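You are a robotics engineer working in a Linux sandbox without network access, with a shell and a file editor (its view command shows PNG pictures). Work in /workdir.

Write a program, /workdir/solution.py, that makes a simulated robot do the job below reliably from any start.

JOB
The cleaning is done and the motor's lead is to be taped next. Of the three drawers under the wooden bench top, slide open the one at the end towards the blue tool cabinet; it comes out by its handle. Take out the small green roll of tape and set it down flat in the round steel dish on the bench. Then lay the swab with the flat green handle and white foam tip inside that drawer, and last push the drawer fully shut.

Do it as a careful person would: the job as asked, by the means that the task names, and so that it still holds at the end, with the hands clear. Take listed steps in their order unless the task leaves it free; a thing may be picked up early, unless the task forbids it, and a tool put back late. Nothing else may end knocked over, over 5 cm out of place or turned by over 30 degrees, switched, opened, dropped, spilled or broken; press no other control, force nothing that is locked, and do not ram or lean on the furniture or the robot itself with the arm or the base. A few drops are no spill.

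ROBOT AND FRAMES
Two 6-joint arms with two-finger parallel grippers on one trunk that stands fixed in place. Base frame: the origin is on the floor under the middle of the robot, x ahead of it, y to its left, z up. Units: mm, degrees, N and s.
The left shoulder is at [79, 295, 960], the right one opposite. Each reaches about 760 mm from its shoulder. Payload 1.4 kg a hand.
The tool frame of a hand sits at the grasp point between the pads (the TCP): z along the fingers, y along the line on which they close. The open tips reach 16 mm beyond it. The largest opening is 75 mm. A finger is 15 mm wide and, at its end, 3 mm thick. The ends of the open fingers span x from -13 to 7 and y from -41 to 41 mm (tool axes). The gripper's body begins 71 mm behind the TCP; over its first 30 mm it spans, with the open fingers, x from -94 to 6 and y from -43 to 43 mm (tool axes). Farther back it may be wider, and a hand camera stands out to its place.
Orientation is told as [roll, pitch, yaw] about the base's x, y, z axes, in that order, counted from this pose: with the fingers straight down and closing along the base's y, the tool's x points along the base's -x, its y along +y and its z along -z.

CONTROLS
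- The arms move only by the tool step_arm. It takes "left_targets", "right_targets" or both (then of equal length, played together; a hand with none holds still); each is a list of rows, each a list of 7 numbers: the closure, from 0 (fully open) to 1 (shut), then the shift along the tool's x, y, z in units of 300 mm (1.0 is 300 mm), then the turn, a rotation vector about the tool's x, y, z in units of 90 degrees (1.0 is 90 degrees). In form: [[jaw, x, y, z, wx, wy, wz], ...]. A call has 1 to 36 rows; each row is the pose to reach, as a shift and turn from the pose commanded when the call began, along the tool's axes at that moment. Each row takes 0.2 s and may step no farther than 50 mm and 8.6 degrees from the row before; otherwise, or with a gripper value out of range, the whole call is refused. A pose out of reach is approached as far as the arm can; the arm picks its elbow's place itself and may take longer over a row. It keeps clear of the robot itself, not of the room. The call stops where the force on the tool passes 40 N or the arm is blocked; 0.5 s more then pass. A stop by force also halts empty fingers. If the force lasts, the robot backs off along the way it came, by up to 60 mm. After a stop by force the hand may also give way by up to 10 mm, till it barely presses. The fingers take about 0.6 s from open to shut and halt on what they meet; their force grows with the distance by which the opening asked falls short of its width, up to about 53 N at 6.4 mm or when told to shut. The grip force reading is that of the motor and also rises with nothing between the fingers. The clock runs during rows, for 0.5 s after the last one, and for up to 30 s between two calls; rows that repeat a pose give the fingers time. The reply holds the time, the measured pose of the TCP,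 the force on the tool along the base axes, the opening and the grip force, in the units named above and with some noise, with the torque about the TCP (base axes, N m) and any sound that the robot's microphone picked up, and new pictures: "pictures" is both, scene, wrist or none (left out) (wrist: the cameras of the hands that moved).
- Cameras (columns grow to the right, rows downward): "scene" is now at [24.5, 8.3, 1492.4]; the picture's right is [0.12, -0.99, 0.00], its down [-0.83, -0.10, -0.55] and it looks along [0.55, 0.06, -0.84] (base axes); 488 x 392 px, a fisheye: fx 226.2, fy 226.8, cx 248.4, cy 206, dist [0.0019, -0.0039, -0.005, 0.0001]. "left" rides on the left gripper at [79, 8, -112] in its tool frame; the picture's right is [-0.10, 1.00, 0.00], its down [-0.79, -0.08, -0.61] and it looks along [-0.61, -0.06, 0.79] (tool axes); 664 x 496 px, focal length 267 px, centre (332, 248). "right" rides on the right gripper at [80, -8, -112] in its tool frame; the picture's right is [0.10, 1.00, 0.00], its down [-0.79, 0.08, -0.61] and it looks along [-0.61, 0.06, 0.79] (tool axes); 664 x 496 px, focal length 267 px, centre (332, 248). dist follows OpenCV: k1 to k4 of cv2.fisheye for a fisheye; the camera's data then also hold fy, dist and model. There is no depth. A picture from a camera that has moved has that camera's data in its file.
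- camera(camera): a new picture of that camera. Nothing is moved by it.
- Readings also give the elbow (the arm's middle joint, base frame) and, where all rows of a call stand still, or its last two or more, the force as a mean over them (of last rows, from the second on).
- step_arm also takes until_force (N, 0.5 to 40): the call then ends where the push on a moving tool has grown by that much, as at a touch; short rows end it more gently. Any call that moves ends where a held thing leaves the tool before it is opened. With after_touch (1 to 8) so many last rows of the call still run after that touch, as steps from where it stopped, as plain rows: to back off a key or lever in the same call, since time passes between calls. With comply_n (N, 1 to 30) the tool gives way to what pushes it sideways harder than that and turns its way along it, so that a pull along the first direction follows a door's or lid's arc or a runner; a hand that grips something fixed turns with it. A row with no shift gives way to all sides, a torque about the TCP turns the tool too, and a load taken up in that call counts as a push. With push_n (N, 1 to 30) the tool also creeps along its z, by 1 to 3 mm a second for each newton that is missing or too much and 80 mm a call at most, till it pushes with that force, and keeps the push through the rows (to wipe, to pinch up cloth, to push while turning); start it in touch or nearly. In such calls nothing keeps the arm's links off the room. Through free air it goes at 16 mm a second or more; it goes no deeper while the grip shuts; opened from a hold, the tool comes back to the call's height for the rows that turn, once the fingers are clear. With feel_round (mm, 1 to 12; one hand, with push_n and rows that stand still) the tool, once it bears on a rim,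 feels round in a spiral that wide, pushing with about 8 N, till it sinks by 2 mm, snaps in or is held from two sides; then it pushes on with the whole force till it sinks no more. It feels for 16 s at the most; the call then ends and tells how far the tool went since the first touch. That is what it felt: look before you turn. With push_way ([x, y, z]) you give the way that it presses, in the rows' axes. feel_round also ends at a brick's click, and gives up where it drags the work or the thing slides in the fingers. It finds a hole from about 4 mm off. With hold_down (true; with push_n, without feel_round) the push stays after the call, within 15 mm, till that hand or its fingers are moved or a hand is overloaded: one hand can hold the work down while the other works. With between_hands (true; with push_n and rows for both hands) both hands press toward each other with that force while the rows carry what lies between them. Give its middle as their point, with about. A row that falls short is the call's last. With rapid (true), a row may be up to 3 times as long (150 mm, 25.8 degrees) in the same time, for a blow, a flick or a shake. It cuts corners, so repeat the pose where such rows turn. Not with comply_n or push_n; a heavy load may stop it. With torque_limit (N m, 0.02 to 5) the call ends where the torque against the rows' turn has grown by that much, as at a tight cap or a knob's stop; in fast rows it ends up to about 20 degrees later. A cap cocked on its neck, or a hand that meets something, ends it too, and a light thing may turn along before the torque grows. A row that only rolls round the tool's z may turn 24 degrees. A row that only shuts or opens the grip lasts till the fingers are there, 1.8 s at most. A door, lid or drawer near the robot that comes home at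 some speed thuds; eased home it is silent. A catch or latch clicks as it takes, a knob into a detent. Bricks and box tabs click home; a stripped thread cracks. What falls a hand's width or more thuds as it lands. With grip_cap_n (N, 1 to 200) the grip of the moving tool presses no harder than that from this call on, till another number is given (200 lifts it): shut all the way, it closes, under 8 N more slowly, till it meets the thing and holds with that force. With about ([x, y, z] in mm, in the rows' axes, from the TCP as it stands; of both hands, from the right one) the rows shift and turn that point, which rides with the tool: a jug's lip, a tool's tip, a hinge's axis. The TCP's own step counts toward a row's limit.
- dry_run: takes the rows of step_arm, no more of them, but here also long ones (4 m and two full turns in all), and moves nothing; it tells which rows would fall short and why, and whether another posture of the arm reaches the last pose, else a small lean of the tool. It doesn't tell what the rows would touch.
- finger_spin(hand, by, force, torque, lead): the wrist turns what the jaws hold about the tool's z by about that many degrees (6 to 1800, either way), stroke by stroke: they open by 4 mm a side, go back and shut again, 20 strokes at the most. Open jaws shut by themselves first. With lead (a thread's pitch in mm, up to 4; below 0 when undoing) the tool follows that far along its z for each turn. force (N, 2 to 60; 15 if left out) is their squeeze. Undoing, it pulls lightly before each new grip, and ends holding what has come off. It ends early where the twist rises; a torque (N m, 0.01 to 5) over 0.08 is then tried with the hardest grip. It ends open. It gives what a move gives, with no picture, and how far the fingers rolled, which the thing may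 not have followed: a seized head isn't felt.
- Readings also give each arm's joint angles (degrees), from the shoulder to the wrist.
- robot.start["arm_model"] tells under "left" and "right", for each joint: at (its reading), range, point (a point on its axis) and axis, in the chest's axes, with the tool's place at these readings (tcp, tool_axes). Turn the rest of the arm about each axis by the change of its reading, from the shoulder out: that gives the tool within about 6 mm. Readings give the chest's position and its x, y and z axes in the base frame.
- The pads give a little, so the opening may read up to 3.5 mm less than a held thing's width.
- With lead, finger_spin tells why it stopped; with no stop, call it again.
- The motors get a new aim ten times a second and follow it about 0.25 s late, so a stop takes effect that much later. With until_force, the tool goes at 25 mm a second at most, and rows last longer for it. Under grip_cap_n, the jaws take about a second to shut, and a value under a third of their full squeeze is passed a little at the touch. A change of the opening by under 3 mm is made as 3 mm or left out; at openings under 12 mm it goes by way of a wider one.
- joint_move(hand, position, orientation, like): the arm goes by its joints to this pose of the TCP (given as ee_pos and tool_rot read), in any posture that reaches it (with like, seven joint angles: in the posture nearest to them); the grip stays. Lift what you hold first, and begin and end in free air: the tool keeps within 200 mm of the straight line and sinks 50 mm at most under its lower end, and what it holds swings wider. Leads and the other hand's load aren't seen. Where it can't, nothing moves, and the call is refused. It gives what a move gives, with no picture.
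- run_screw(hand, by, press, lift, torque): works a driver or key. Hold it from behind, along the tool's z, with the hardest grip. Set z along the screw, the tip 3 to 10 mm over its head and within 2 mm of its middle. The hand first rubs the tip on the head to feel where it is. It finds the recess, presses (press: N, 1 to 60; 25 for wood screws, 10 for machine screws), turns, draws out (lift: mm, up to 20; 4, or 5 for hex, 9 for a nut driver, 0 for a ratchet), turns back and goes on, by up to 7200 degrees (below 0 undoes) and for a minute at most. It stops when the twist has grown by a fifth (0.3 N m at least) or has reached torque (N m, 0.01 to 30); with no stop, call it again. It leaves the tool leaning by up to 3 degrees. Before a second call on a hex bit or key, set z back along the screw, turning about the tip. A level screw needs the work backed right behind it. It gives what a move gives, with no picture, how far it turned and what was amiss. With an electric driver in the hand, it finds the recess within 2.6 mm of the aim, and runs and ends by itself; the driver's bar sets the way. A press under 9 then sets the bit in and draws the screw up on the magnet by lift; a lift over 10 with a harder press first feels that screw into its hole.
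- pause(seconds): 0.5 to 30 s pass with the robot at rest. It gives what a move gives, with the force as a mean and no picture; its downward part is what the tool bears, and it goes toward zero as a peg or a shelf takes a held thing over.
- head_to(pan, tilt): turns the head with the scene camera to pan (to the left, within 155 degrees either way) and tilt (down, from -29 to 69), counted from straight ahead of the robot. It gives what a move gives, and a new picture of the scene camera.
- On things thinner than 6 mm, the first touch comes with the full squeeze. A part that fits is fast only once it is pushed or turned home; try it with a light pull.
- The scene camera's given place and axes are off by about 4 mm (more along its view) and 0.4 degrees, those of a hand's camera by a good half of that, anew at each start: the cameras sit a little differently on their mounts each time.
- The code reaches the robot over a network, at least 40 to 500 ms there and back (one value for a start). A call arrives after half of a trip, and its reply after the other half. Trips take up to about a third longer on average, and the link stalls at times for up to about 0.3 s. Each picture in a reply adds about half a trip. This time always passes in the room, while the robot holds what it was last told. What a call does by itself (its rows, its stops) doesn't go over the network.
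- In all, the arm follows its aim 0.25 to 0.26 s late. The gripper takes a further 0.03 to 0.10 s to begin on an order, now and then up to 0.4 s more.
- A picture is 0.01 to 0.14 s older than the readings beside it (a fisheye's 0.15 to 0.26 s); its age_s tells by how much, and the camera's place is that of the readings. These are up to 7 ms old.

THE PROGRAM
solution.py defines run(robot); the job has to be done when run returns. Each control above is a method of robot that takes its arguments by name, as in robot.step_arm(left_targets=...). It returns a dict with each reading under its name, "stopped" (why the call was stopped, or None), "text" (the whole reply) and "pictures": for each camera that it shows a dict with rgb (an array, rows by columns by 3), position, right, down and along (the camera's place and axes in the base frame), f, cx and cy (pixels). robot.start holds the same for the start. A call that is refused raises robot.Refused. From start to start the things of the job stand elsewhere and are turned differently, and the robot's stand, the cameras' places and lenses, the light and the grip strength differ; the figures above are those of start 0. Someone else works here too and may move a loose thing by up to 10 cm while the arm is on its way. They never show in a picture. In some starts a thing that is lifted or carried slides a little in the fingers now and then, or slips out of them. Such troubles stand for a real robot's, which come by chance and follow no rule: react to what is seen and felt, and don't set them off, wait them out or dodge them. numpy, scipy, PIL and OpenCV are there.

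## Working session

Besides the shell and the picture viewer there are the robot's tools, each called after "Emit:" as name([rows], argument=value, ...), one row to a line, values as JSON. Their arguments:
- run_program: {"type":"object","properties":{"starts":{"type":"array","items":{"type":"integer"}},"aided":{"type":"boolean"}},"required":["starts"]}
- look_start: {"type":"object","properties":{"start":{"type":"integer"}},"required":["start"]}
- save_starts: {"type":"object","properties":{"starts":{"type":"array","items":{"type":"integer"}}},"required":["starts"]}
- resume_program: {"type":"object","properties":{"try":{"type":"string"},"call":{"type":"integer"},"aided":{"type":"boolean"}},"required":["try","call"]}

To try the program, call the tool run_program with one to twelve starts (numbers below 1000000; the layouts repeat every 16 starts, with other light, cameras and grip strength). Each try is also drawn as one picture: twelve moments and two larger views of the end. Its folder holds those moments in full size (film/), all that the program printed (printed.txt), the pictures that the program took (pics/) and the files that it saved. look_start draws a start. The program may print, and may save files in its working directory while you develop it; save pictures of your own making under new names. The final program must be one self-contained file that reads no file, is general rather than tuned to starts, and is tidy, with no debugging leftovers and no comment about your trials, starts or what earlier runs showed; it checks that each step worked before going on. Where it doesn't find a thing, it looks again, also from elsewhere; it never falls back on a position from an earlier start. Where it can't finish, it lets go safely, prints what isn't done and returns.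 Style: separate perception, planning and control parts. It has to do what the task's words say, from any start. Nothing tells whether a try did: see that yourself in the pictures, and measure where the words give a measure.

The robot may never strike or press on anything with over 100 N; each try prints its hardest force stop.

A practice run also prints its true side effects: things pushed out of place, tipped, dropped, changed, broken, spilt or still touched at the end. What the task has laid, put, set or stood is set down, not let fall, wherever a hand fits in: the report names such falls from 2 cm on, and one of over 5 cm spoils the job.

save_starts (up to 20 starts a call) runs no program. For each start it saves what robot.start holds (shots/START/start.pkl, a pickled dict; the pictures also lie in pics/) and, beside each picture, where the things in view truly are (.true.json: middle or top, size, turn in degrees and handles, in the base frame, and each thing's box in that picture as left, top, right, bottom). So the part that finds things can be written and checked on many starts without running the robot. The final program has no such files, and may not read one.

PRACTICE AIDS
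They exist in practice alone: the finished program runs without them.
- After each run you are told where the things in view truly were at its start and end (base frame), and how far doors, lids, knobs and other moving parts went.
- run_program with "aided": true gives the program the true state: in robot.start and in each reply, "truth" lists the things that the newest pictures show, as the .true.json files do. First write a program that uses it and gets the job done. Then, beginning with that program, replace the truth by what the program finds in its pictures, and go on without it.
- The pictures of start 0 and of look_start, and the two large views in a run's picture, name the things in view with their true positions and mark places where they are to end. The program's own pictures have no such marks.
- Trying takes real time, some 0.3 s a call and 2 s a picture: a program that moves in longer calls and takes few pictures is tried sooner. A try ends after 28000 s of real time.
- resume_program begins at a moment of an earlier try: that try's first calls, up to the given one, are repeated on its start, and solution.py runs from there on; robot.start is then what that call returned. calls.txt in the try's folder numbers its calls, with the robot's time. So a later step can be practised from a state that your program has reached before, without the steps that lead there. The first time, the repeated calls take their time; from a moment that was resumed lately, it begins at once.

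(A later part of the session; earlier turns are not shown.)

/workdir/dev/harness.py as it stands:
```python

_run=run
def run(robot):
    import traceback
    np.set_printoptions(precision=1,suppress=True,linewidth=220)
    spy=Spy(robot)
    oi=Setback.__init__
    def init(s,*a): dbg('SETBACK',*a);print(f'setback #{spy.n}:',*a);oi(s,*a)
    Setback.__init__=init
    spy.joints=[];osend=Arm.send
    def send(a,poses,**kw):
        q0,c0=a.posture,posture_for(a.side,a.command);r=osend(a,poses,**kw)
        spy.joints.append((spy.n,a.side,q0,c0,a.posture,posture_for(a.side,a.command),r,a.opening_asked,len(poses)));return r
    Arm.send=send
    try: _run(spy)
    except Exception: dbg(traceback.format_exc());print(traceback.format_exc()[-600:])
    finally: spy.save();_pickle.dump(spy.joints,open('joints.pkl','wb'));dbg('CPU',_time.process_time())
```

```bash
cd /workdir && ls && ls runs | tail -30 && wc -l src/* dev/* && cat dev/build.sh dev/show.sh
```

```text
dev
m0.png
m1.png
pics
runs
shots
solution.py
src
start0
v.png
v2.png
005_start16
005_start17
005_start22
005_start23
006_start3
007_start3
008_start18
008_start19
008_start20
008_start21
008_start24
008_start25
008_start26
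008_start27
008_start28
008_start29
008_start30
008_start31
009_start2
010_start32
010_start38
011_start32
012_start33
012_start34
012_start35
012_start36
012_start37
012_start39
012_start40
012_start48
   284 src/10_base.py
   598 src/20_perception.py
   595 src/30_plan.py
   153 src/50_control.py
   375 src/60_job.py
    24 dev/a.txt
    24 dev/b.txt
   974 dev/bf.pkl
     2 dev/build.sh
    38 dev/cam.py
    25 dev/data.py
    17 dev/harness.py
    50 dev/ik.py
    39 dev/kin.py
    10 dev/layouts.py
     5 dev/logs.py
    11 dev/mont.py
    24 dev/p1.py
    24 dev/p2.py
     4 dev/show.sh
    48 dev/sim.py
  2008 dev/sol.py
    31 dev/spy.py
    57 dev/survey.py
    11 dev/t1.py
    11 dev/t2.py
    15 dev/t3.py
    20 dev/t4.py
    27 dev/t5.py
    22 dev/t6.py
    13 dev/t7.py
     8 dev/t8.py
    17 dev/t9.py
     1 dev/uv.pkl
    35 dev/x0.py
    29 dev/x1.py
    38 dev/x2.py
    13 dev/x3.py
  5680 total
#!/bin/bash
cd /workdir; cat src/*.py dev/spy.py dev/harness.py > solution.py; (cat src/*.py; echo; echo 'def dbg(*a): pass'; echo 'PARKED={s:parked(s) for s in SIDES}') > dev/sol.py
#!/bin/bash
# usage: show.sh run [from] [to]
f=/workdir/runs/$1/dbg.txt
awk -v a=${2:-0} -v b=${3:-9999} '/^#/{n=substr($1,2)+0} n>=a&&n<=b' $f | sed "s/{'grip_cap_n': 30.0}/CAP/; s/(the readings are from.*//; s/joint_move.*/joint_move/; s/, / /g" | cut -c1-200
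```

```bash
cd /workdir && cat src/10_base.py src/50_control.py
```

```text
"""Open the bench drawer nearest the blue cabinet, put its green tape in the steel dish,
lay the green swab in the drawer and shut it.

Parts: geometry, robot model, perception, planning, control and the job itself.
Lengths are in mm and angles in degrees, in the robot's base frame unless noted.
"""
from copy import copy
from dataclasses import dataclass, replace
from functools import cached_property
from itertools import product
from typing import Callable

import cv2
import numpy as np
from scipy import ndimage, optimize
from scipy.spatial.transform import Rotation

# ======================================================================================
# The furniture and the things of the job
# ======================================================================================
# Bench frame: the origin lies under the middle of the shut drawer's handle, u runs along
# the bench's front to the right of someone facing it, and v runs into the bench.

BENCH_TOP, BENCH_UNDERSIDE = 800.0, 760.0
BENCH_LENGTH, BENCH_DEPTH = 1400.0, 700.0
BENCH_EDGE = 20.0            # v of the top's front edge
BENCH_CLEAR_DEPTH = 440.0    # v beyond which tall equipment stands
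DRAWER_PITCH = 421.0         # from one drawer's middle to the next
DRAWER_FRONT, DRAWER_PANEL = 38.0, 16.0
DRAWER_HALF, DRAWER_INNER_HALF = 208.0, 196.0
DRAWER_BOTTOM, DRAWER_FLOOR, DRAWER_RIM = 625.0, 667.5, 756.0
BENCH_CLUTTER_HEIGHT, DRAWER_CLUTTER_HEIGHT, ROLL_HEIGHT = 32.0, 62.0, 28.0
HANDLE_Z, HANDLE_HALF, HANDLE_RADIUS = 705.0, 66.0, 5.0

TAPE_RADIUS, TAPE_CORE, TAPE_HEIGHT = 31.0, 20.0, 19.0
DISH_RADIUS, DISH_FLOOR_RADIUS, DISH_HEIGHT, DISH_FLOOR = 55.0, 49.0, 27.0, 2.0
SWAB_HALF, SWAB_NECK = 62.5, 34.5      # from its middle to its ends and to its foam tip
SWAB_WIDTH, SWAB_HEIGHT = 12.0, 8.0    # of its handle

SIDES = ("left", "right")
UP = np.array([0.0, 0.0, 1.0])


class Setback(Exception):
    """A step did not work out."""


# ======================================================================================
# Geometry
# ======================================================================================

def unit(vector):
    vector = np.asarray(vector, float)
    return vector / np.linalg.norm(vector, axis=-1, keepdims=True)


def turn(axis, angle):
    """Rotation matrices about the x, y or z axis; angle may be an array."""
    angle = np.radians(np.asarray(angle, float))
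    i = "xyz".index(axis)
    j, k = (i + 1) % 3, (i + 2) % 3
    matrix = np.zeros(angle.shape + (3, 3))
    matrix[..., i, i] = 1
    matrix[..., j, j] = matrix[..., k, k] = np.cos(angle)
    matrix[..., k, j] = np.sin(angle)
    matrix[..., j, k] = -np.sin(angle)
    return matrix


def direction(heading):
    """The level unit vector with this heading."""
    return turn("z", heading)[..., 0]


def heading_of(vector):
    return np.degrees(np.arctan2(vector[..., 1], vector[..., 0]))


def wrap(angle, period=360.0):
    return (angle + period / 2) % period - period / 2


def rotation_vector(matrix):
    return Rotation.from_matrix(matrix).as_rotvec(degrees=True)


def rotation_matrix(vector):
    return Rotation.from_rotvec(vector, degrees=True).as_matrix()


FINGERS_DOWN = np.diag([-1.0, 1.0, -1.0])


def tool_axes(heading, tilt):
    """Fingers that close on a level line and lean from straight down towards the heading."""
    return turn("z", heading) @ turn("y", -np.asarray(tilt, float)) @ FINGERS_DOWN


@dataclass(frozen=True)
class Pose:
    position: np.ndarray
    axes: np.ndarray

    def shifted(self, shift):
        return Pose(self.position + shift, self.axes)

    def place(self, points):
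        """Points of this frame in the base frame."""
        return self.position + np.asarray(points, float) @ self.axes.T

    def backed(self, distance):
        return self.shifted(-distance * self.axes[:, 2])

    def towards(self, other, fractions):
        """Positions and axes on the straight way to another pose."""
        fractions = np.asarray(fractions, float)[:, None]
        spin = rotation_vector(self.axes.T @ other.axes)
        return (self.position + fractions * (other.position - self.position),
                self.axes @ rotation_matrix(fractions * spin))

    def gap(self, other):
        """Distance and angle to another pose."""
        return (np.linalg.norm(other.position - self.position),
                np.linalg.norm(rotation_vector(self.axes.T @ other.axes)))


@dataclass(frozen=True)
class Bench:
    """Where the bench stands, told by the drawer of the job."""
    origin: np.ndarray
    heading: float      # of v
    end: int = 1        # the drawer is at the right (1) or the left (-1) end

    @property
    def axes(self):
        return turn("z", self.heading - 90.0)

    @property
    def inward(self):
        return direction(self.heading)

    @property
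    def span(self):
        """u of the top's left and right ends."""
        middle = -self.end * DRAWER_PITCH
        return middle - BENCH_LENGTH / 2, middle + BENCH_LENGTH / 2

    def to_base(self, points):
        return np.asarray(points, float) @ self.axes.T + self.origin

    def to_bench(self, points):
        return (np.asarray(points, float) - self.origin) @ self.axes

    def handle(self, opened):
        return self.to_base([0.0, -opened, HANDLE_Z])


# ======================================================================================
# Robot model
# ======================================================================================
# A posture is [azimuth, shoulder, elbow, wrist pitch, wrist yaw, roll], with the same
# senses for both arms.

SHOULDER = {"left": np.array([60.0, 300.0, 960.0]), "right": np.array([60.0, -300.0, 960.0])}
SHOULDER_OFFSET, UPPER_ARM, ELBOW_OFFSET, FOREARM, WRIST_LINK = 20.0, 264.0, 60.0, 245.0, 74.0
WRIST_TO_TCP = np.array([44.0, 0.0, 166.3])
POSTURE_MIN = np.array([-146.0, -86.0, 2.0, -86.0, -86.0, -116.0])
POSTURE_MAX = np.array([146.0, 116.0, 173.0, 86.0, 86.0, 116.0])
FULL_OPENING, FINGERTIP = 75.0, 16.0
CAMERA_AT, CAMERA_AXIS = np.array([79.0, 0.0, -112.0]), np.array([-0.61, 0.0, 0.79])
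PLATE = (np.array([-90.0, -445.0, 782.0]), np.array([176.0, 445.0, 872.0]))
MAST_AT, MAST_RADIUS, STAND_RADIUS = np.array([-30.0, 0.0]), 45.0, 70.0


def arm_frames(side, postures):
    """Joint centres, TCP and tool axes for postures (N, 6)."""
    azimuth, shoulder, elbow, pitch, yaw, roll = np.atleast_2d(postures).T
    radial = direction(azimuth)

    def along(angle):
        angle = np.radians(angle)[:, None]
        return np.sin(angle) * radial + np.cos(angle) * UP

    lean = shoulder + elbow + pitch
    joints = {"shoulder": SHOULDER[side] + SHOULDER_OFFSET * radial}
    joints["elbow"] = joints["shoulder"] + UPPER_ARM * along(shoulder)
    joints["crook"] = joints["elbow"] + ELBOW_OFFSET * along(shoulder + elbow - 90)
    joints["pitch"] = joints["crook"] + FOREARM * along(shoulder + elbow)
    joints["wrist"] = joints["pitch"] + WRIST_LINK * along(lean)
    joints["motor"] = joints["wrist"] + 55.0 * along(lean - 90)
    axes = turn("z", azimuth) @ turn("y", lean) @ turn("x", -yaw) @ turn("z", roll)
    return joints, joints["wrist"] + axes @ WRIST_TO_TCP, axes


def pose_at(side, posture):
    _, positions, axes = arm_frames(side, posture)
    return Pose(positions[0], axes[0])


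def solve_postures(side, positions, axes):
    """Postures for TCP poses, and the room left to the limits (below 0: out of reach)."""
    positions = np.atleast_2d(positions)
    axes = np.broadcast_to(axes, (len(positions), 3, 3))
    wrist = positions - axes @ WRIST_TO_TCP - SHOULDER[side]
    azimuth = heading_of(wrist)
    local = turn("z", -azimuth) @ axes
    yaw = np.degrees(np.arcsin(np.clip(local[:, 1, 2], -1, 1)))
    lean = np.degrees(np.arctan2(local[:, 0, 2], local[:, 2, 2]))
    rest = turn("x", yaw) @ turn("y", -lean) @ local
    roll = heading_of(rest[:, :, 0])
    out = (np.hypot(wrist[:, 0], wrist[:, 1]) - SHOULDER_OFFSET
           - WRIST_LINK * np.sin(np.radians(lean)))
    up = wrist[:, 2] - WRIST_LINK * np.cos(np.radians(lean))
    span, lower = np.hypot(out, up), np.hypot(FOREARM, ELBOW_OFFSET)
    bend = np.arccos(np.clip((span**2 - UPPER_ARM**2 - lower**2) / (2 * UPPER_ARM * lower), -1, 1))
    shoulder = np.degrees(np.arctan2(out, up)
                          - np.arctan2(lower * np.sin(bend), UPPER_ARM + lower * np.cos(bend)))
    elbow = np.degrees(bend + np.arctan2(ELBOW_OFFSET, FOREARM))
    postures = np.stack([azimuth, shoulder, elbow, wrap(lean - shoulder - elbow), yaw, roll], 1)
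    to_limits = np.minimum(postures - POSTURE_MIN, POSTURE_MAX - postures).min(1)
    return postures, np.minimum(2.0 * to_limits, UPPER_ARM + lower - span)


def posture_for(side, pose):
    return solve_postures(side, pose.position, pose.axes)[0][0]


def room_at(side, pose):
    return solve_postures(side, pose.position, pose.axes)[1][0]


def bounded(postures):
    """Within the joints' ranges, and with the elbow not quite straight."""
    return np.clip(postures, np.maximum(POSTURE_MIN - 1, [-180, -180, 21, -180, -180, -180]), POSTURE_MAX + 1)


def finger_balls(opening):
    """Balls (x, y, z, radius) in the tool frame along the edges of both fingers."""
    balls = []
    for rise in (2, 7, 13, 19, 26, 34, 44, 58, 74):
        thickness = 3.0 + 0.28 * rise
        radius = 1.5 + 0.04 * rise
        front, back = 6.0 - radius, -5.0 - 0.9 * rise + radius
        outline = ((front, radius), (front, thickness - radius), (back, radius),
                   ((front + back) / 2, 0.7 * thickness - radius))
        balls += [(x, sign * (opening / 2 + y), FINGERTIP - rise, radius)
                  for x, y in outline for sign in (-1, 1)]
    return np.array(balls)


def hand_balls(side):
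    """Balls in the tool frame for the gripper's body and its camera."""
    camera_y = 8.0 if side == "left" else -8.0
    balls = [(x, y, -86.0, 18.0) for x in (-78, -44, -10) for y in (-32, 0, 32)]
    balls += [(-44.0, 0.0, z, 34.0) for z in (-112, -138)]
    balls += [(x, camera_y, -122.0, 11.0) for x in (5, 25, 45, 62)]
    balls += [(80.0, camera_y, -114.0, 17.0)]
    return np.array(balls)


def arm_balls(joints):
    """Centres (N, M, 3) and radii of balls along the links; the upper arm comes first."""
    links = (("shoulder", "elbow", 6, 38.0), ("crook", "pitch", 7, 34.0),
             ("pitch", "motor", 2, 40.0), ("wrist", "motor", 2, 34.0))
    centres, radii = [], []
    for start, end, count, radius in links:
        share = np.linspace(0, 1, count)[:, None]
        centres.append(joints[start][:, None] * (1 - share) + joints[end][:, None] * share)
        radii += [radius] * count
    return np.concatenate(centres, 1), np.array(radii)


def place_balls(balls, positions, axes):
    return positions[:, None] + balls[:, :3] @ np.swapaxes(axes, 1, 2), balls[:, 3]


def body_balls(side, posture, opening=FULL_OPENING):
    """All balls of one arm in one posture."""
    joints, position, axes = arm_frames(side, posture)
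    links, link_radii = arm_balls(joints)
    tool = np.vstack([hand_balls(side), finger_balls(opening)])
    hand, hand_radii = place_balls(tool, position, axes)
    return np.vstack([links[0], hand[0]]), np.concatenate([link_radii, hand_radii])



# ======================================================================================
# Control
# ======================================================================================
# The joints are soft and stick: each comes to rest short of its command, by an amount
# that depends on which way it was turning. Commands therefore lead the aim.

LEAD_FORWARD = np.array([0.3, 0.55, 0.45, 0.4, 0.25, 0.3])
LEAD_BACKWARD = np.array([0.3, 0.9, 1.0, 0.4, 0.25, 0.3])
LEAD_AGAINST_SAG = np.array([0.0, -0.9, -1.0, 0.0, 0.0, 0.0])
GRIP_FORCE = 30.0


class Arm:
    """One arm: turns poses into rows and keeps track of what it was told and where it is."""

    def __init__(self, robot, side):
        self.robot, self.side = robot, side
        self.reply = robot.start
        self.command = self.pose
        self.command_is_known = False
        self.opening_asked = FULL_OPENING
        self.way_out = []       # poses through which it leaves the tight place it is in

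    def reading(self, name):
        return self.reply[f"{self.side}_{name}"]

    @property
    def pose(self):
        angles = Rotation.from_euler("xyz", self.reading("tool_rot"), degrees=True)
        return Pose(np.array(self.reading("ee_pos")), angles.as_matrix() @ FINGERS_DOWN)

    @property
    def posture(self):
        return posture_for(self.side, self.pose)

    @property
    def opening(self):
        return self.reading("opening")

    def holds(self, width):
        return self.opening_asked == 0 and width - 6.0 < self.opening < width + 4.0

    def rows(self, poses):
        closure = float(np.clip(1 - self.opening_asked / FULL_OPENING, 0, 1))
        back = self.command.axes.T
        return [[closure, *map(float, back @ (pose.position - self.command.position) / 300.0),
                 *map(float, rotation_vector(back @ pose.axes) / 90.0)] for pose in poses]

    def send(self, poses, **options):
        """One call through these poses; tells whether it was stopped on the way."""
        self.reply = self.robot.step_arm(**{f"{self.side}_targets": self.rows(poses)},
                                         pictures="none", **options)
        if "out of reach" in self.reply["text"]:
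            self.command, self.command_is_known = self.pose, False
            raise Setback(f"the {self.side} arm does not reach")
        self.command = self.pose if self.reply["stopped"] else poses[-1]
        return bool(self.reply["stopped"])

    def follow(self, poses):
        """Goes through poses, a row each, in as few calls as may be."""
        while poses:
            count = min(36, len(poses))
            while count > 1 and max(self.command.gap(pose)[1] for pose in poses[:count]) > 150:
                count -= 1
            if self.send(poses[:count]):
                raise Setback(f"the {self.side} arm was stopped on its way")
            poses = poses[count:]

    def line_to(self, goal, step):
        distance, angle = self.command.gap(goal)
        count = int(max(distance / step, angle / 6.0)) + 1
        return [Pose(*pair) for pair in zip(*self.command.towards(goal, np.arange(1, count + 1) / count))]

    def slide(self, goal, step=20.0):
        self.follow(self.line_to(goal, step))

    def press(self, goal, force):
        """Goes slowly towards a goal nearby; tells whether it met with that much more force."""
        step = max(3.0, self.command.gap(goal)[0] / 35.0)
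        return self.send(self.line_to(goal, step), until_force=force)

    def travel(self, path, step=36.0):
        """Follows a path of postures, rather above than below it, starting and ending gently."""
        path = np.vstack([posture_for(self.side, self.command), bounded(path[1:] + LEAD_AGAINST_SAG)])
        _, positions, axes = arm_frames(self.side, path)
        shifts = np.linalg.norm(np.diff(positions, axis=0), axis=1) / step
        turns = np.linalg.norm(rotation_vector(np.swapaxes(axes[:-1], 1, 2) @ axes[1:]), axis=1)
        swings = np.abs(np.diff(path, axis=0)).max(1)
        progress = np.append(0, np.cumsum(np.max([shifts, turns / 7.5, swings / 9.0], 0) + 1e-9))
        paces = np.ones(int(progress[-1]) + 3)
        paces[[0, -1]] = 0.4
        marks = np.cumsum(paces) / paces.sum() * progress[-1]
        rows = np.stack([np.interp(marks, progress, joint) for joint in path.T], 1)
        _, positions, axes = arm_frames(self.side, rows)
        self.follow([Pose(*pair) for pair in zip(positions, axes)])

    def settle_command(self):
        """In free air, tells the arm a pose outright, so that its command is known again."""
        if not self.command_is_known:
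            pose = self.pose
            self.reply = self.robot.joint_move(hand=self.side, position=self.reading("ee_pos"),
                                               orientation=self.reading("tool_rot"),
                                               like=self.reading("joint angles"))
            self.command, self.command_is_known = pose, True

    def lead(self, goal):
        """The command that brings each joint to where it is at the goal."""
        aim, now = posture_for(self.side, goal), self.posture
        commanded = posture_for(self.side, self.command)
        sense = np.sign(aim - now)
        least = np.where(sense > 0, LEAD_FORWARD, LEAD_BACKWARD)
        push = sense * np.clip(sense * (commanded - now), least, 2.5 * least)
        return pose_at(self.side, bounded(np.where(np.abs(aim - now) > 0.08, aim + push, commanded)))

    def reach(self, goal, within=1.5, height_within=4.0, step=15.0):
        """Goes straight to a pose nearby and corrects until the arm reads it."""
        for _ in range(4):
            miss = goal.position - self.pose.position
            if np.hypot(*miss[:2]) < within and abs(miss[2]) < height_within and self.pose.gap(goal)[1] < 2.5:
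                return
            self.slide(self.lead(goal), step)

    def creep(self, goal, way, beyond, step=7.0):
        """Goes along a way to a goal, and a little beyond, until the hand is held up.

        Returns how far before the goal that was, or None if it met nothing."""
        def short():
            return (goal.position - self.pose.position) @ way

        stalls = 0
        while stalls < 2:
            before = short()
            if before < -beyond:
                return None
            advance = max(step, before - 12.0) + 0.6 * step * stalls
            if self.send(self.line_to(self.lead(goal.shifted((advance - before) * way)), 10.0)):
                break
            stalls = stalls + 1 if before - short() < 0.25 * step else 0
        return short()

    def ease_off(self):
        """Takes the press off what the hand bears on."""
        self.slide(self.pose)

    def set_opening(self, opening):
        self.opening_asked = opening
        self.send([self.command] * 3, grip_cap_n=GRIP_FORCE)

    def back_out(self):
        while self.way_out:
            self.slide(self.lead(self.way_out.pop()), 15.0)
```

```bash
cd /workdir && cat src/60_job.py
```

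```text
# ======================================================================================
# The job
# ======================================================================================

def parked(side, azimuth=130.0):
    return tucked(azimuth if side == "left" else -azimuth)


class Job:
    def __init__(self, robot):
        self.robot = robot
        self.arms = {side: Arm(robot, side) for side in SIDES}
        self.cast = np.zeros(3)
        self.bench = None
        self.opened = 0.0
        self.clutter = ()
        self.dish = None
        self.mishaps = ()
        self.shut_sight = None      # the stroke of the hand that saw the drawer shut, and what it saw

    # ---------------------------------------------------------------- moving about

    @property
    def world(self):
        return World({side: arm.posture for side, arm in self.arms.items()}, self.bench, self.opened,
                     self.clutter, self.dish, self.mishaps)

    def go(self, arm, posture, load=None):
        for margin in (32.0, 16.0):
            opening = max(arm.opening, arm.opening_asked)
            path = Router(self.world, arm.side, opening, load, margin).route(arm.posture, posture)
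            if path is not None:
                return arm.travel(path)
        raise Setback(f"the {arm.side} arm has no clear way")

    def park(self, azimuth=130.0):
        for side, arm in self.arms.items():
            arm.back_out()
            if np.abs(arm.posture - parked(side, azimuth)).max() > 6.0:
                self.go(arm, parked(side, azimuth))
            arm.settle_command()

    def insist(self, step, tries):
        """Repeats a step until it tells that its aim is met."""
        reason = "the step does not come to an end"
        for _ in range(tries):
            try:
                if step():
                    return
            except Setback as setback:
                reason = str(setback)
        raise Setback(reason)

    # ---------------------------------------------------------------- looking

    def head_picture(self, pan, tilt):
        return self.robot.head_to(pan=float(pan), tilt=float(tilt))["pictures"]["scene"]

    def head_view(self, picture):
        return scene_view(picture, self.cast, self.world.postures)

    def hand_view(self, arm, load=None):
        picture = self.robot.camera(camera=arm.side)["pictures"][arm.side]
        return hand_view(picture, arm.pose, arm.opening, load)

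    def survey(self):
        """Finds the bench, and at which of its ends the blue cabinet stands."""
        views = []
        for azimuth, pans in ((130.0, (0, 75, -75)), (60.0, (150, -150)), (95.0, (-40, 40, 115, -115))):
            self.park(azimuth)
            pictures = [self.head_picture(pan, 45) for pan in pans]
            self.cast = self.cast if views else colour_cast(pictures)
            views += [self.head_view(picture) for picture in pictures]
            bench = find_bench(views)
            cabinet = bench and find_cabinet(views, bench)
            if cabinet is not None:
                self.bench = sharpen_bench(views, bench_towards(bench, cabinet))
                self.clutter = (bench_clutter(views, self.bench),)
                return True
        raise Setback("the bench or the blue cabinet is not to be seen")

    def vantage_views(self):
        """Views of the work place: from the head, with the arms here and there, then from the hands."""
        pan = heading_of(self.bench.to_base([-50.0 * self.bench.end, 60.0, 0.0]))
        for azimuth, aside in ((130.0, 0.0), (130.0, 35.0), (130.0, -35.0), (90.0, 0.0)):
            self.park(azimuth)
            yield self.head_view(self.head_picture(pan + aside, 55))
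        for place in ([0.0, 130.0 - self.opened, DRAWER_FLOOR], [0.0, 200.0, BENCH_TOP],
                      [-250.0 * self.bench.end, 200.0, BENCH_TOP]):
            self.park()
            lookout = plan_lookout(self.world, self.bench.to_base(place))
            if lookout:
                arm = self.arms[lookout[0]]
                self.go(arm, lookout[1])
                yield self.hand_view(arm)

    def locate(self, thing):
        """Finds a thing and the dish anew, with all that lies around them."""
        views, pose, dish = [], None, None
        for view in self.vantage_views():
            views.append(view)
            pose = pose or find_thing(thing, [view], self.bench, self.opened)
            dish = dish or find_dish([view], self.bench)
            if pose and (dish or thing is not TAPE):
                break
        else:
            raise Setback(f"the {'dish' if pose else thing.name} is not to be seen")
        self.dish = dish.position if dish else self.dish
        patches = (bench_clutter(views, self.bench).without([self.dish], DISH_RADIUS + 36.0),
                   *drawer_clutter(views, self.bench, self.opened))
        self.clutter = tuple(patch.without(pose.place(thing.balls[:, :3]), 26.0) for patch in patches)
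        return pose

    def is_in_place(self, thing, pose):
        if thing is TAPE:
            return radial_distance(pose.position, self.dish) < DISH_RADIUS - TAPE_RADIUS + 2.0
        return pose.position[2] < DRAWER_RIM

    # ---------------------------------------------------------------- the drawer

    def sight_handle(self, stroke):
        """Brings a hand in front of the handle, and tells by how much that is off where it should be."""
        arm, look = self.arms[stroke.side], stroke.pose(self.bench, self.opened).backed(HANDLE_LOOK)
        arm.opening_asked = FULL_OPENING
        self.go(arm, posture_for(arm.side, look))
        arm.reach(look, within=4.0, height_within=8.0)
        handle = Pose(self.bench.handle(self.opened), self.bench.axes)
        found, agreeing = fit_outline(self.hand_view(arm), handle_outline, handle, spins=(-6, -3, 0, 3, 6))
        dbg("HANDLE", agreeing, (found.position - handle.position) @ self.bench.axes)
        if agreeing < 0.45:
            raise Setback("the drawer's handle is not where it should be")
        return found.position - handle.position

    def open_drawer(self):
        self.park()
        stroke = plan_pull(self.world)
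        arm = self.arms[stroke.side]
        self.mishaps += (stroke.shut,)
        shift = self.sight_handle(stroke)
        if not self.opened:
            self.shut_sight = stroke, shift
        aim = stroke.pose(self.bench, self.opened).shifted(shift)
        arm.opening_asked = HANDLE_OPENING
        arm.reach(aim.backed(HANDLE_BACK_OFF), within=2.5)
        arm.way_out = [aim.backed(HANDLE_BACK_OFF)]
        arm.reach(aim.backed(16.0), within=4.0)
        for _ in range(3):
            if (aim.position - arm.pose.position) @ aim.axes[:, 2] > 0.0:
                arm.press(arm.lead(aim.backed(-4.0)), 16.0)
        arm.set_opening(0.0)
        start = arm.pose
        try:
            self.pull(arm, stroke.end - self.opened)
        finally:
            self.opened += max((start.position - arm.pose.position) @ self.bench.inward, 0.0)
            arm.ease_off()
            arm.set_opening(HANDLE_OPENING)
            arm.way_out = [arm.pose.backed(HANDLE_BACK_OFF).shifted(4.0 * UP)]
        return True

    def pull(self, arm, distance):
        goal = arm.pose.shifted(-distance * self.bench.inward)
        for _ in range(5):
            if not arm.holds(2 * HANDLE_RADIUS + 1.0):
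                raise Setback("the fingers do not hold the drawer's handle")
            left = (arm.pose.position - goal.position) @ self.bench.inward
            if left < 12.0:
                return
            arm.slide(arm.lead(goal.shifted(max(left - 110.0, 0.0) * self.bench.inward)), 15.0)
        if left > 50.0:
            raise Setback("the drawer does not come out")

    def shut_drawer(self):
        """Pushes the drawer in; tells whether it is shut."""
        self.park()
        stroke, inward = plan_push(self.world), self.bench.inward
        arm, start = self.arms[stroke.side], stroke.pose(self.bench, self.opened).backed(PUSH_BACK_OFF)
        arm.opening_asked = 0.0
        self.go(arm, posture_for(arm.side, start))
        arm.reach(start, within=6.0, height_within=8.0)
        try:
            arm.slide(arm.lead(stroke.pose(self.bench, self.opened + 15.0)), 12.0)
            arm.slide(arm.lead(stroke.pose(self.bench, min(max(stroke.end, 45.0), self.opened + 15.0))), 12.0)
            if not stroke.end:
                self.ease_home(arm, stroke.shut)
        finally:
            self.opened = max((stroke.shut.position - arm.pose.position) @ inward, 0.0)
            arm.way_out = [arm.pose.backed(PUSH_BACK_OFF - 15.0).shifted(-15.0 * inward)]
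        if stroke.end:
            return False
        self.mishaps += (stroke.shut,)
        arm.back_out()
        if self.opened > 35.0:
            raise Setback("the drawer sticks")
        self.opened = 0.0
        pull, shut_shift = self.shut_sight
        if pull.side != arm.side:
            self.park()
        gap = (shut_shift - self.sight_handle(pull)) @ inward
        dbg("SHUT", gap)
        return gap < 8.0

    def ease_home(self, arm, home):
        """Presses on slowly until the drawer gives way no further."""
        inward = self.bench.inward
        for _ in range(6):
            before = (home.position - arm.pose.position) @ inward
            stopped = arm.press(arm.command.shifted(max(before + 25.0, 30.0) * inward), 14.0)
            if before - (home.position - arm.pose.position) @ inward < (2.0 if stopped else 8.0) and before < 35.0:
                return

    # ---------------------------------------------------------------- the loose things

    def bring(self, thing):
        """Moves a thing one leg towards its place; tells whether it lay there already."""
        pose = self.locate(thing)
        dbg("LOCATED", thing.name, pose.position, heading_of(pose.axes[:, 0]), self.dish)
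        if self.is_in_place(thing, pose):
            return True
        self.park()
        itinerary = Itinerary(self.world, thing)
        station = itinerary.taking(pose)
        arm = self.arms[station.side]
        hold, sighting = self.take(arm, thing, pose, station)
        try:
            self.deliver(arm, thing, hold, itinerary, station.tilt, sighting.pose.position - pose.position)
        except Setback:
            if arm.holds(thing.width):
                self.set_down(arm, thing, hold, station, sighting.pose.position - pose.position, sighting.skew)
            raise
        return False

    def sight_thing(self, arm, thing, expected, reach):
        seen = sight(self.hand_view(arm), arm.pose, thing.outline, expected, thing.spins, reach)
        if seen is None:
            raise Setback(f"the {thing.name} is not where it was")
        dbg("SEEN", thing.name, seen.pose.position, heading_of(seen.pose.axes[:, 0]), rotation_vector(seen.skew))
        return seen

    def take(self, arm, thing, pose, station):
        """Lifts a thing; returns its pose in the tool frame and its last sighting."""
        dbg("TAKE", station)
        arm.opening_asked = thing.opening
        self.go(arm, posture_for(arm.side, station.tool.shifted(station.hover)))
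        seen = self.sight_thing(arm, thing, Sighting(pose, np.eye(3)), 36.0)
        self.mishaps += (station.tool,)
        aim = taking_pose(station, pose, seen)
        if radial_distance(aim.position, station.tool.position) > 10.0:
            arm.reach(aim.shifted(station.hover), within=6.0, height_within=15.0)
        arm.way_out = [aim.shifted(station.hover)]
        above = (2 * thing.rest + 13.0) * UP
        for _ in range(4):
            arm.reach(aim.shifted(above), within=2.0, height_within=6.0)
            seen = self.sight_thing(arm, thing, seen, 24.0)
            aim = taking_pose(station, pose, seen)
            if radial_distance(aim.position, arm.pose.position) < 5.0:
                break
        arm.way_out = [aim.shifted(station.hover), aim.shifted(above)]
        short = arm.creep(aim, -UP, beyond=12.0)
        seen = self.sight_thing(arm, thing, seen, 12.0)
        lying = seen.as_seen_from(arm.pose)
        offset = (lying.position - arm.pose.position) @ arm.pose.axes
        dbg("OFFSET", short, offset)
        if abs(offset[1]) > (thing.opening - thing.width) / 2 + 2.0 or (short or 0.0) > thing.rest + 3.0:
            raise Setback(f"the fingers came down beside the {thing.name}")
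        arm.set_opening(0.0)
        if not arm.holds(thing.width):
            arm.set_opening(thing.opening)
            raise Setback(f"the fingers missed the {thing.name}")
        hold = Pose(offset * [1, 0, 1], station.tool.axes.T @ turn("z", heading_of(station.tool.axes[:, 1]) - 90.0))
        arm.back_out()
        self.mishaps = self.mishaps[:-1]
        return hold, seen

    def check_hold(self, arm, thing):
        if not arm.holds(thing.width):
            raise Setback(f"the {thing.name} slipped out of the fingers")

    def carry(self, arm, thing, hold, pose):
        self.check_hold(arm, thing)
        self.go(arm, posture_for(arm.side, pose), np.c_[hold.place(thing.balls[:, :3]), thing.balls[:, 3]])
        self.check_hold(arm, thing)

    def deliver(self, arm, thing, hold, itinerary, tilt, shift):
        """Takes what the hand holds to the next station, following the dish if that is moved."""
        for _ in range(4):
            station = itinerary.setting(arm.side, tilt)
            dbg("PUT", station)
            if not (station.is_goal and thing is TAPE):
                near = np.linalg.norm(station.tool.position - arm.pose.position) < 200.0
                return self.set_down(arm, thing, hold, station, shift * near, np.eye(3))
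            if self.set_in_dish(arm, hold, station):
                return
            itinerary = Itinerary(self.world, thing)
        raise Setback("the dish keeps moving")

    def set_down(self, arm, thing, hold, station, shift, skew):
        aim = setting_pose(station, thing, hold, shift, skew, 15.0)
        self.carry(arm, thing, hold, within_reach(arm.side, aim.shifted(station.hover), 25.0))
        arm.way_out = [arm.pose]
        arm.reach(within_reach(arm.side, aim.shifted(STRAIGHT_RISE * UP), 10.0), within=4.0, height_within=8.0)
        arm.way_out.append(arm.pose)
        self.lower_and_release(arm, thing, aim, 30.0)

    def lower_and_release(self, arm, thing, aim, doubt):
        self.check_hold(arm, thing)
        short = arm.creep(aim, -UP, beyond=doubt + 10.0)
        dbg("LOWERED", short)
        if short is None or short > doubt:
            arm.back_out()
            raise Setback(f"the {thing.name} did not come to rest at its place")
        arm.ease_off()
        arm.set_opening(thing.width + RELEASE_GAP + 4.0)
        arm.back_out()

    def sight_dish(self, arm, hold, expected):
        """The dish, or None, and how the tape now sits in the hand."""
        picture = self.robot.camera(camera=arm.side)["pictures"][arm.side]
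        tool = arm.pose
        held = Pose(tool.place(hold.position), tool.axes @ hold.axes)
        found, agreeing = fit_outline(hand_view(picture, tool, arm.opening), tape_outline, held, 12.0)
        if agreeing > 0.6:
            hold = Pose((found.position - tool.position) @ tool.axes, tool.axes.T @ found.axes)
        seen = search_dish(hand_view(picture, tool, arm.opening, hold.place(TAPE_SOLID)), tool, expected)
        dbg("DISH", agreeing, hold.position, seen and (seen.pose.position, rotation_vector(seen.skew)))
        return seen, hold

    def set_in_dish(self, arm, hold, station):
        """Sets the tape down in the dish, unless that has moved; tells which."""
        seen = Sighting(Pose(self.dish, np.eye(3)), np.eye(3))
        slack = 12.0 - radial_distance(station.place, self.dish)
        aim = setting_pose(station, TAPE, hold, np.zeros(3), seen.skew, slack)
        self.carry(arm, TAPE, hold, within_reach(arm.side, aim.shifted(station.hover), 25.0))
        arm.way_out = [arm.pose]
        for look in range(5):
            seen, hold = self.sight_dish(arm, hold, seen)
            self.check_hold(arm, TAPE)
            if seen is None or radial_distance(seen.pose.position, self.dish) > 40.0:
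                arm.back_out()
                self.follow_dish(seen)
                return False
            aim = setting_pose(station, TAPE, hold, seen.pose.position - self.dish, seen.skew, slack)
            above = within_reach(arm.side, aim.shifted((DISH_HEIGHT + 12.0) * UP), 6.0)
            if look and radial_distance(above.position, arm.pose.position) < 6.0:
                break
            arm.reach(above, within=2.5, height_within=6.0)
        arm.way_out.append(arm.pose)
        self.lower_and_release(arm, TAPE, aim, 16.0)
        return True

    def follow_dish(self, seen):
        dish = seen.pose if seen else find_dish(
            [self.head_view(self.head_picture(heading_of(self.dish), 50))], self.bench)
        if dish is None:
            raise Setback("the dish is not where it was")
        self.dish = np.append(dish.position[:2], BENCH_TOP)


def run(robot):
    job = Job(robot)
    steps = [("find the drawer", job.survey, 2),
             ("open the drawer", job.open_drawer, 4),
             ("set the tape in the dish", lambda: job.bring(TAPE), 10),
             ("lay the swab in the drawer", lambda: job.bring(SWAB), 10),
             ("shut the drawer", job.shut_drawer, 5)]
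    try:
        while steps:
            job.insist(*steps[0][1:])
            steps.pop(0)
        job.park()
        print("Done: the tape is in the dish, and the swab is in the shut drawer.")
    except Setback as setback:
        print(f"Gave up because {setback}. Not done: {'; '.join(step[0] for step in steps)}.")
```

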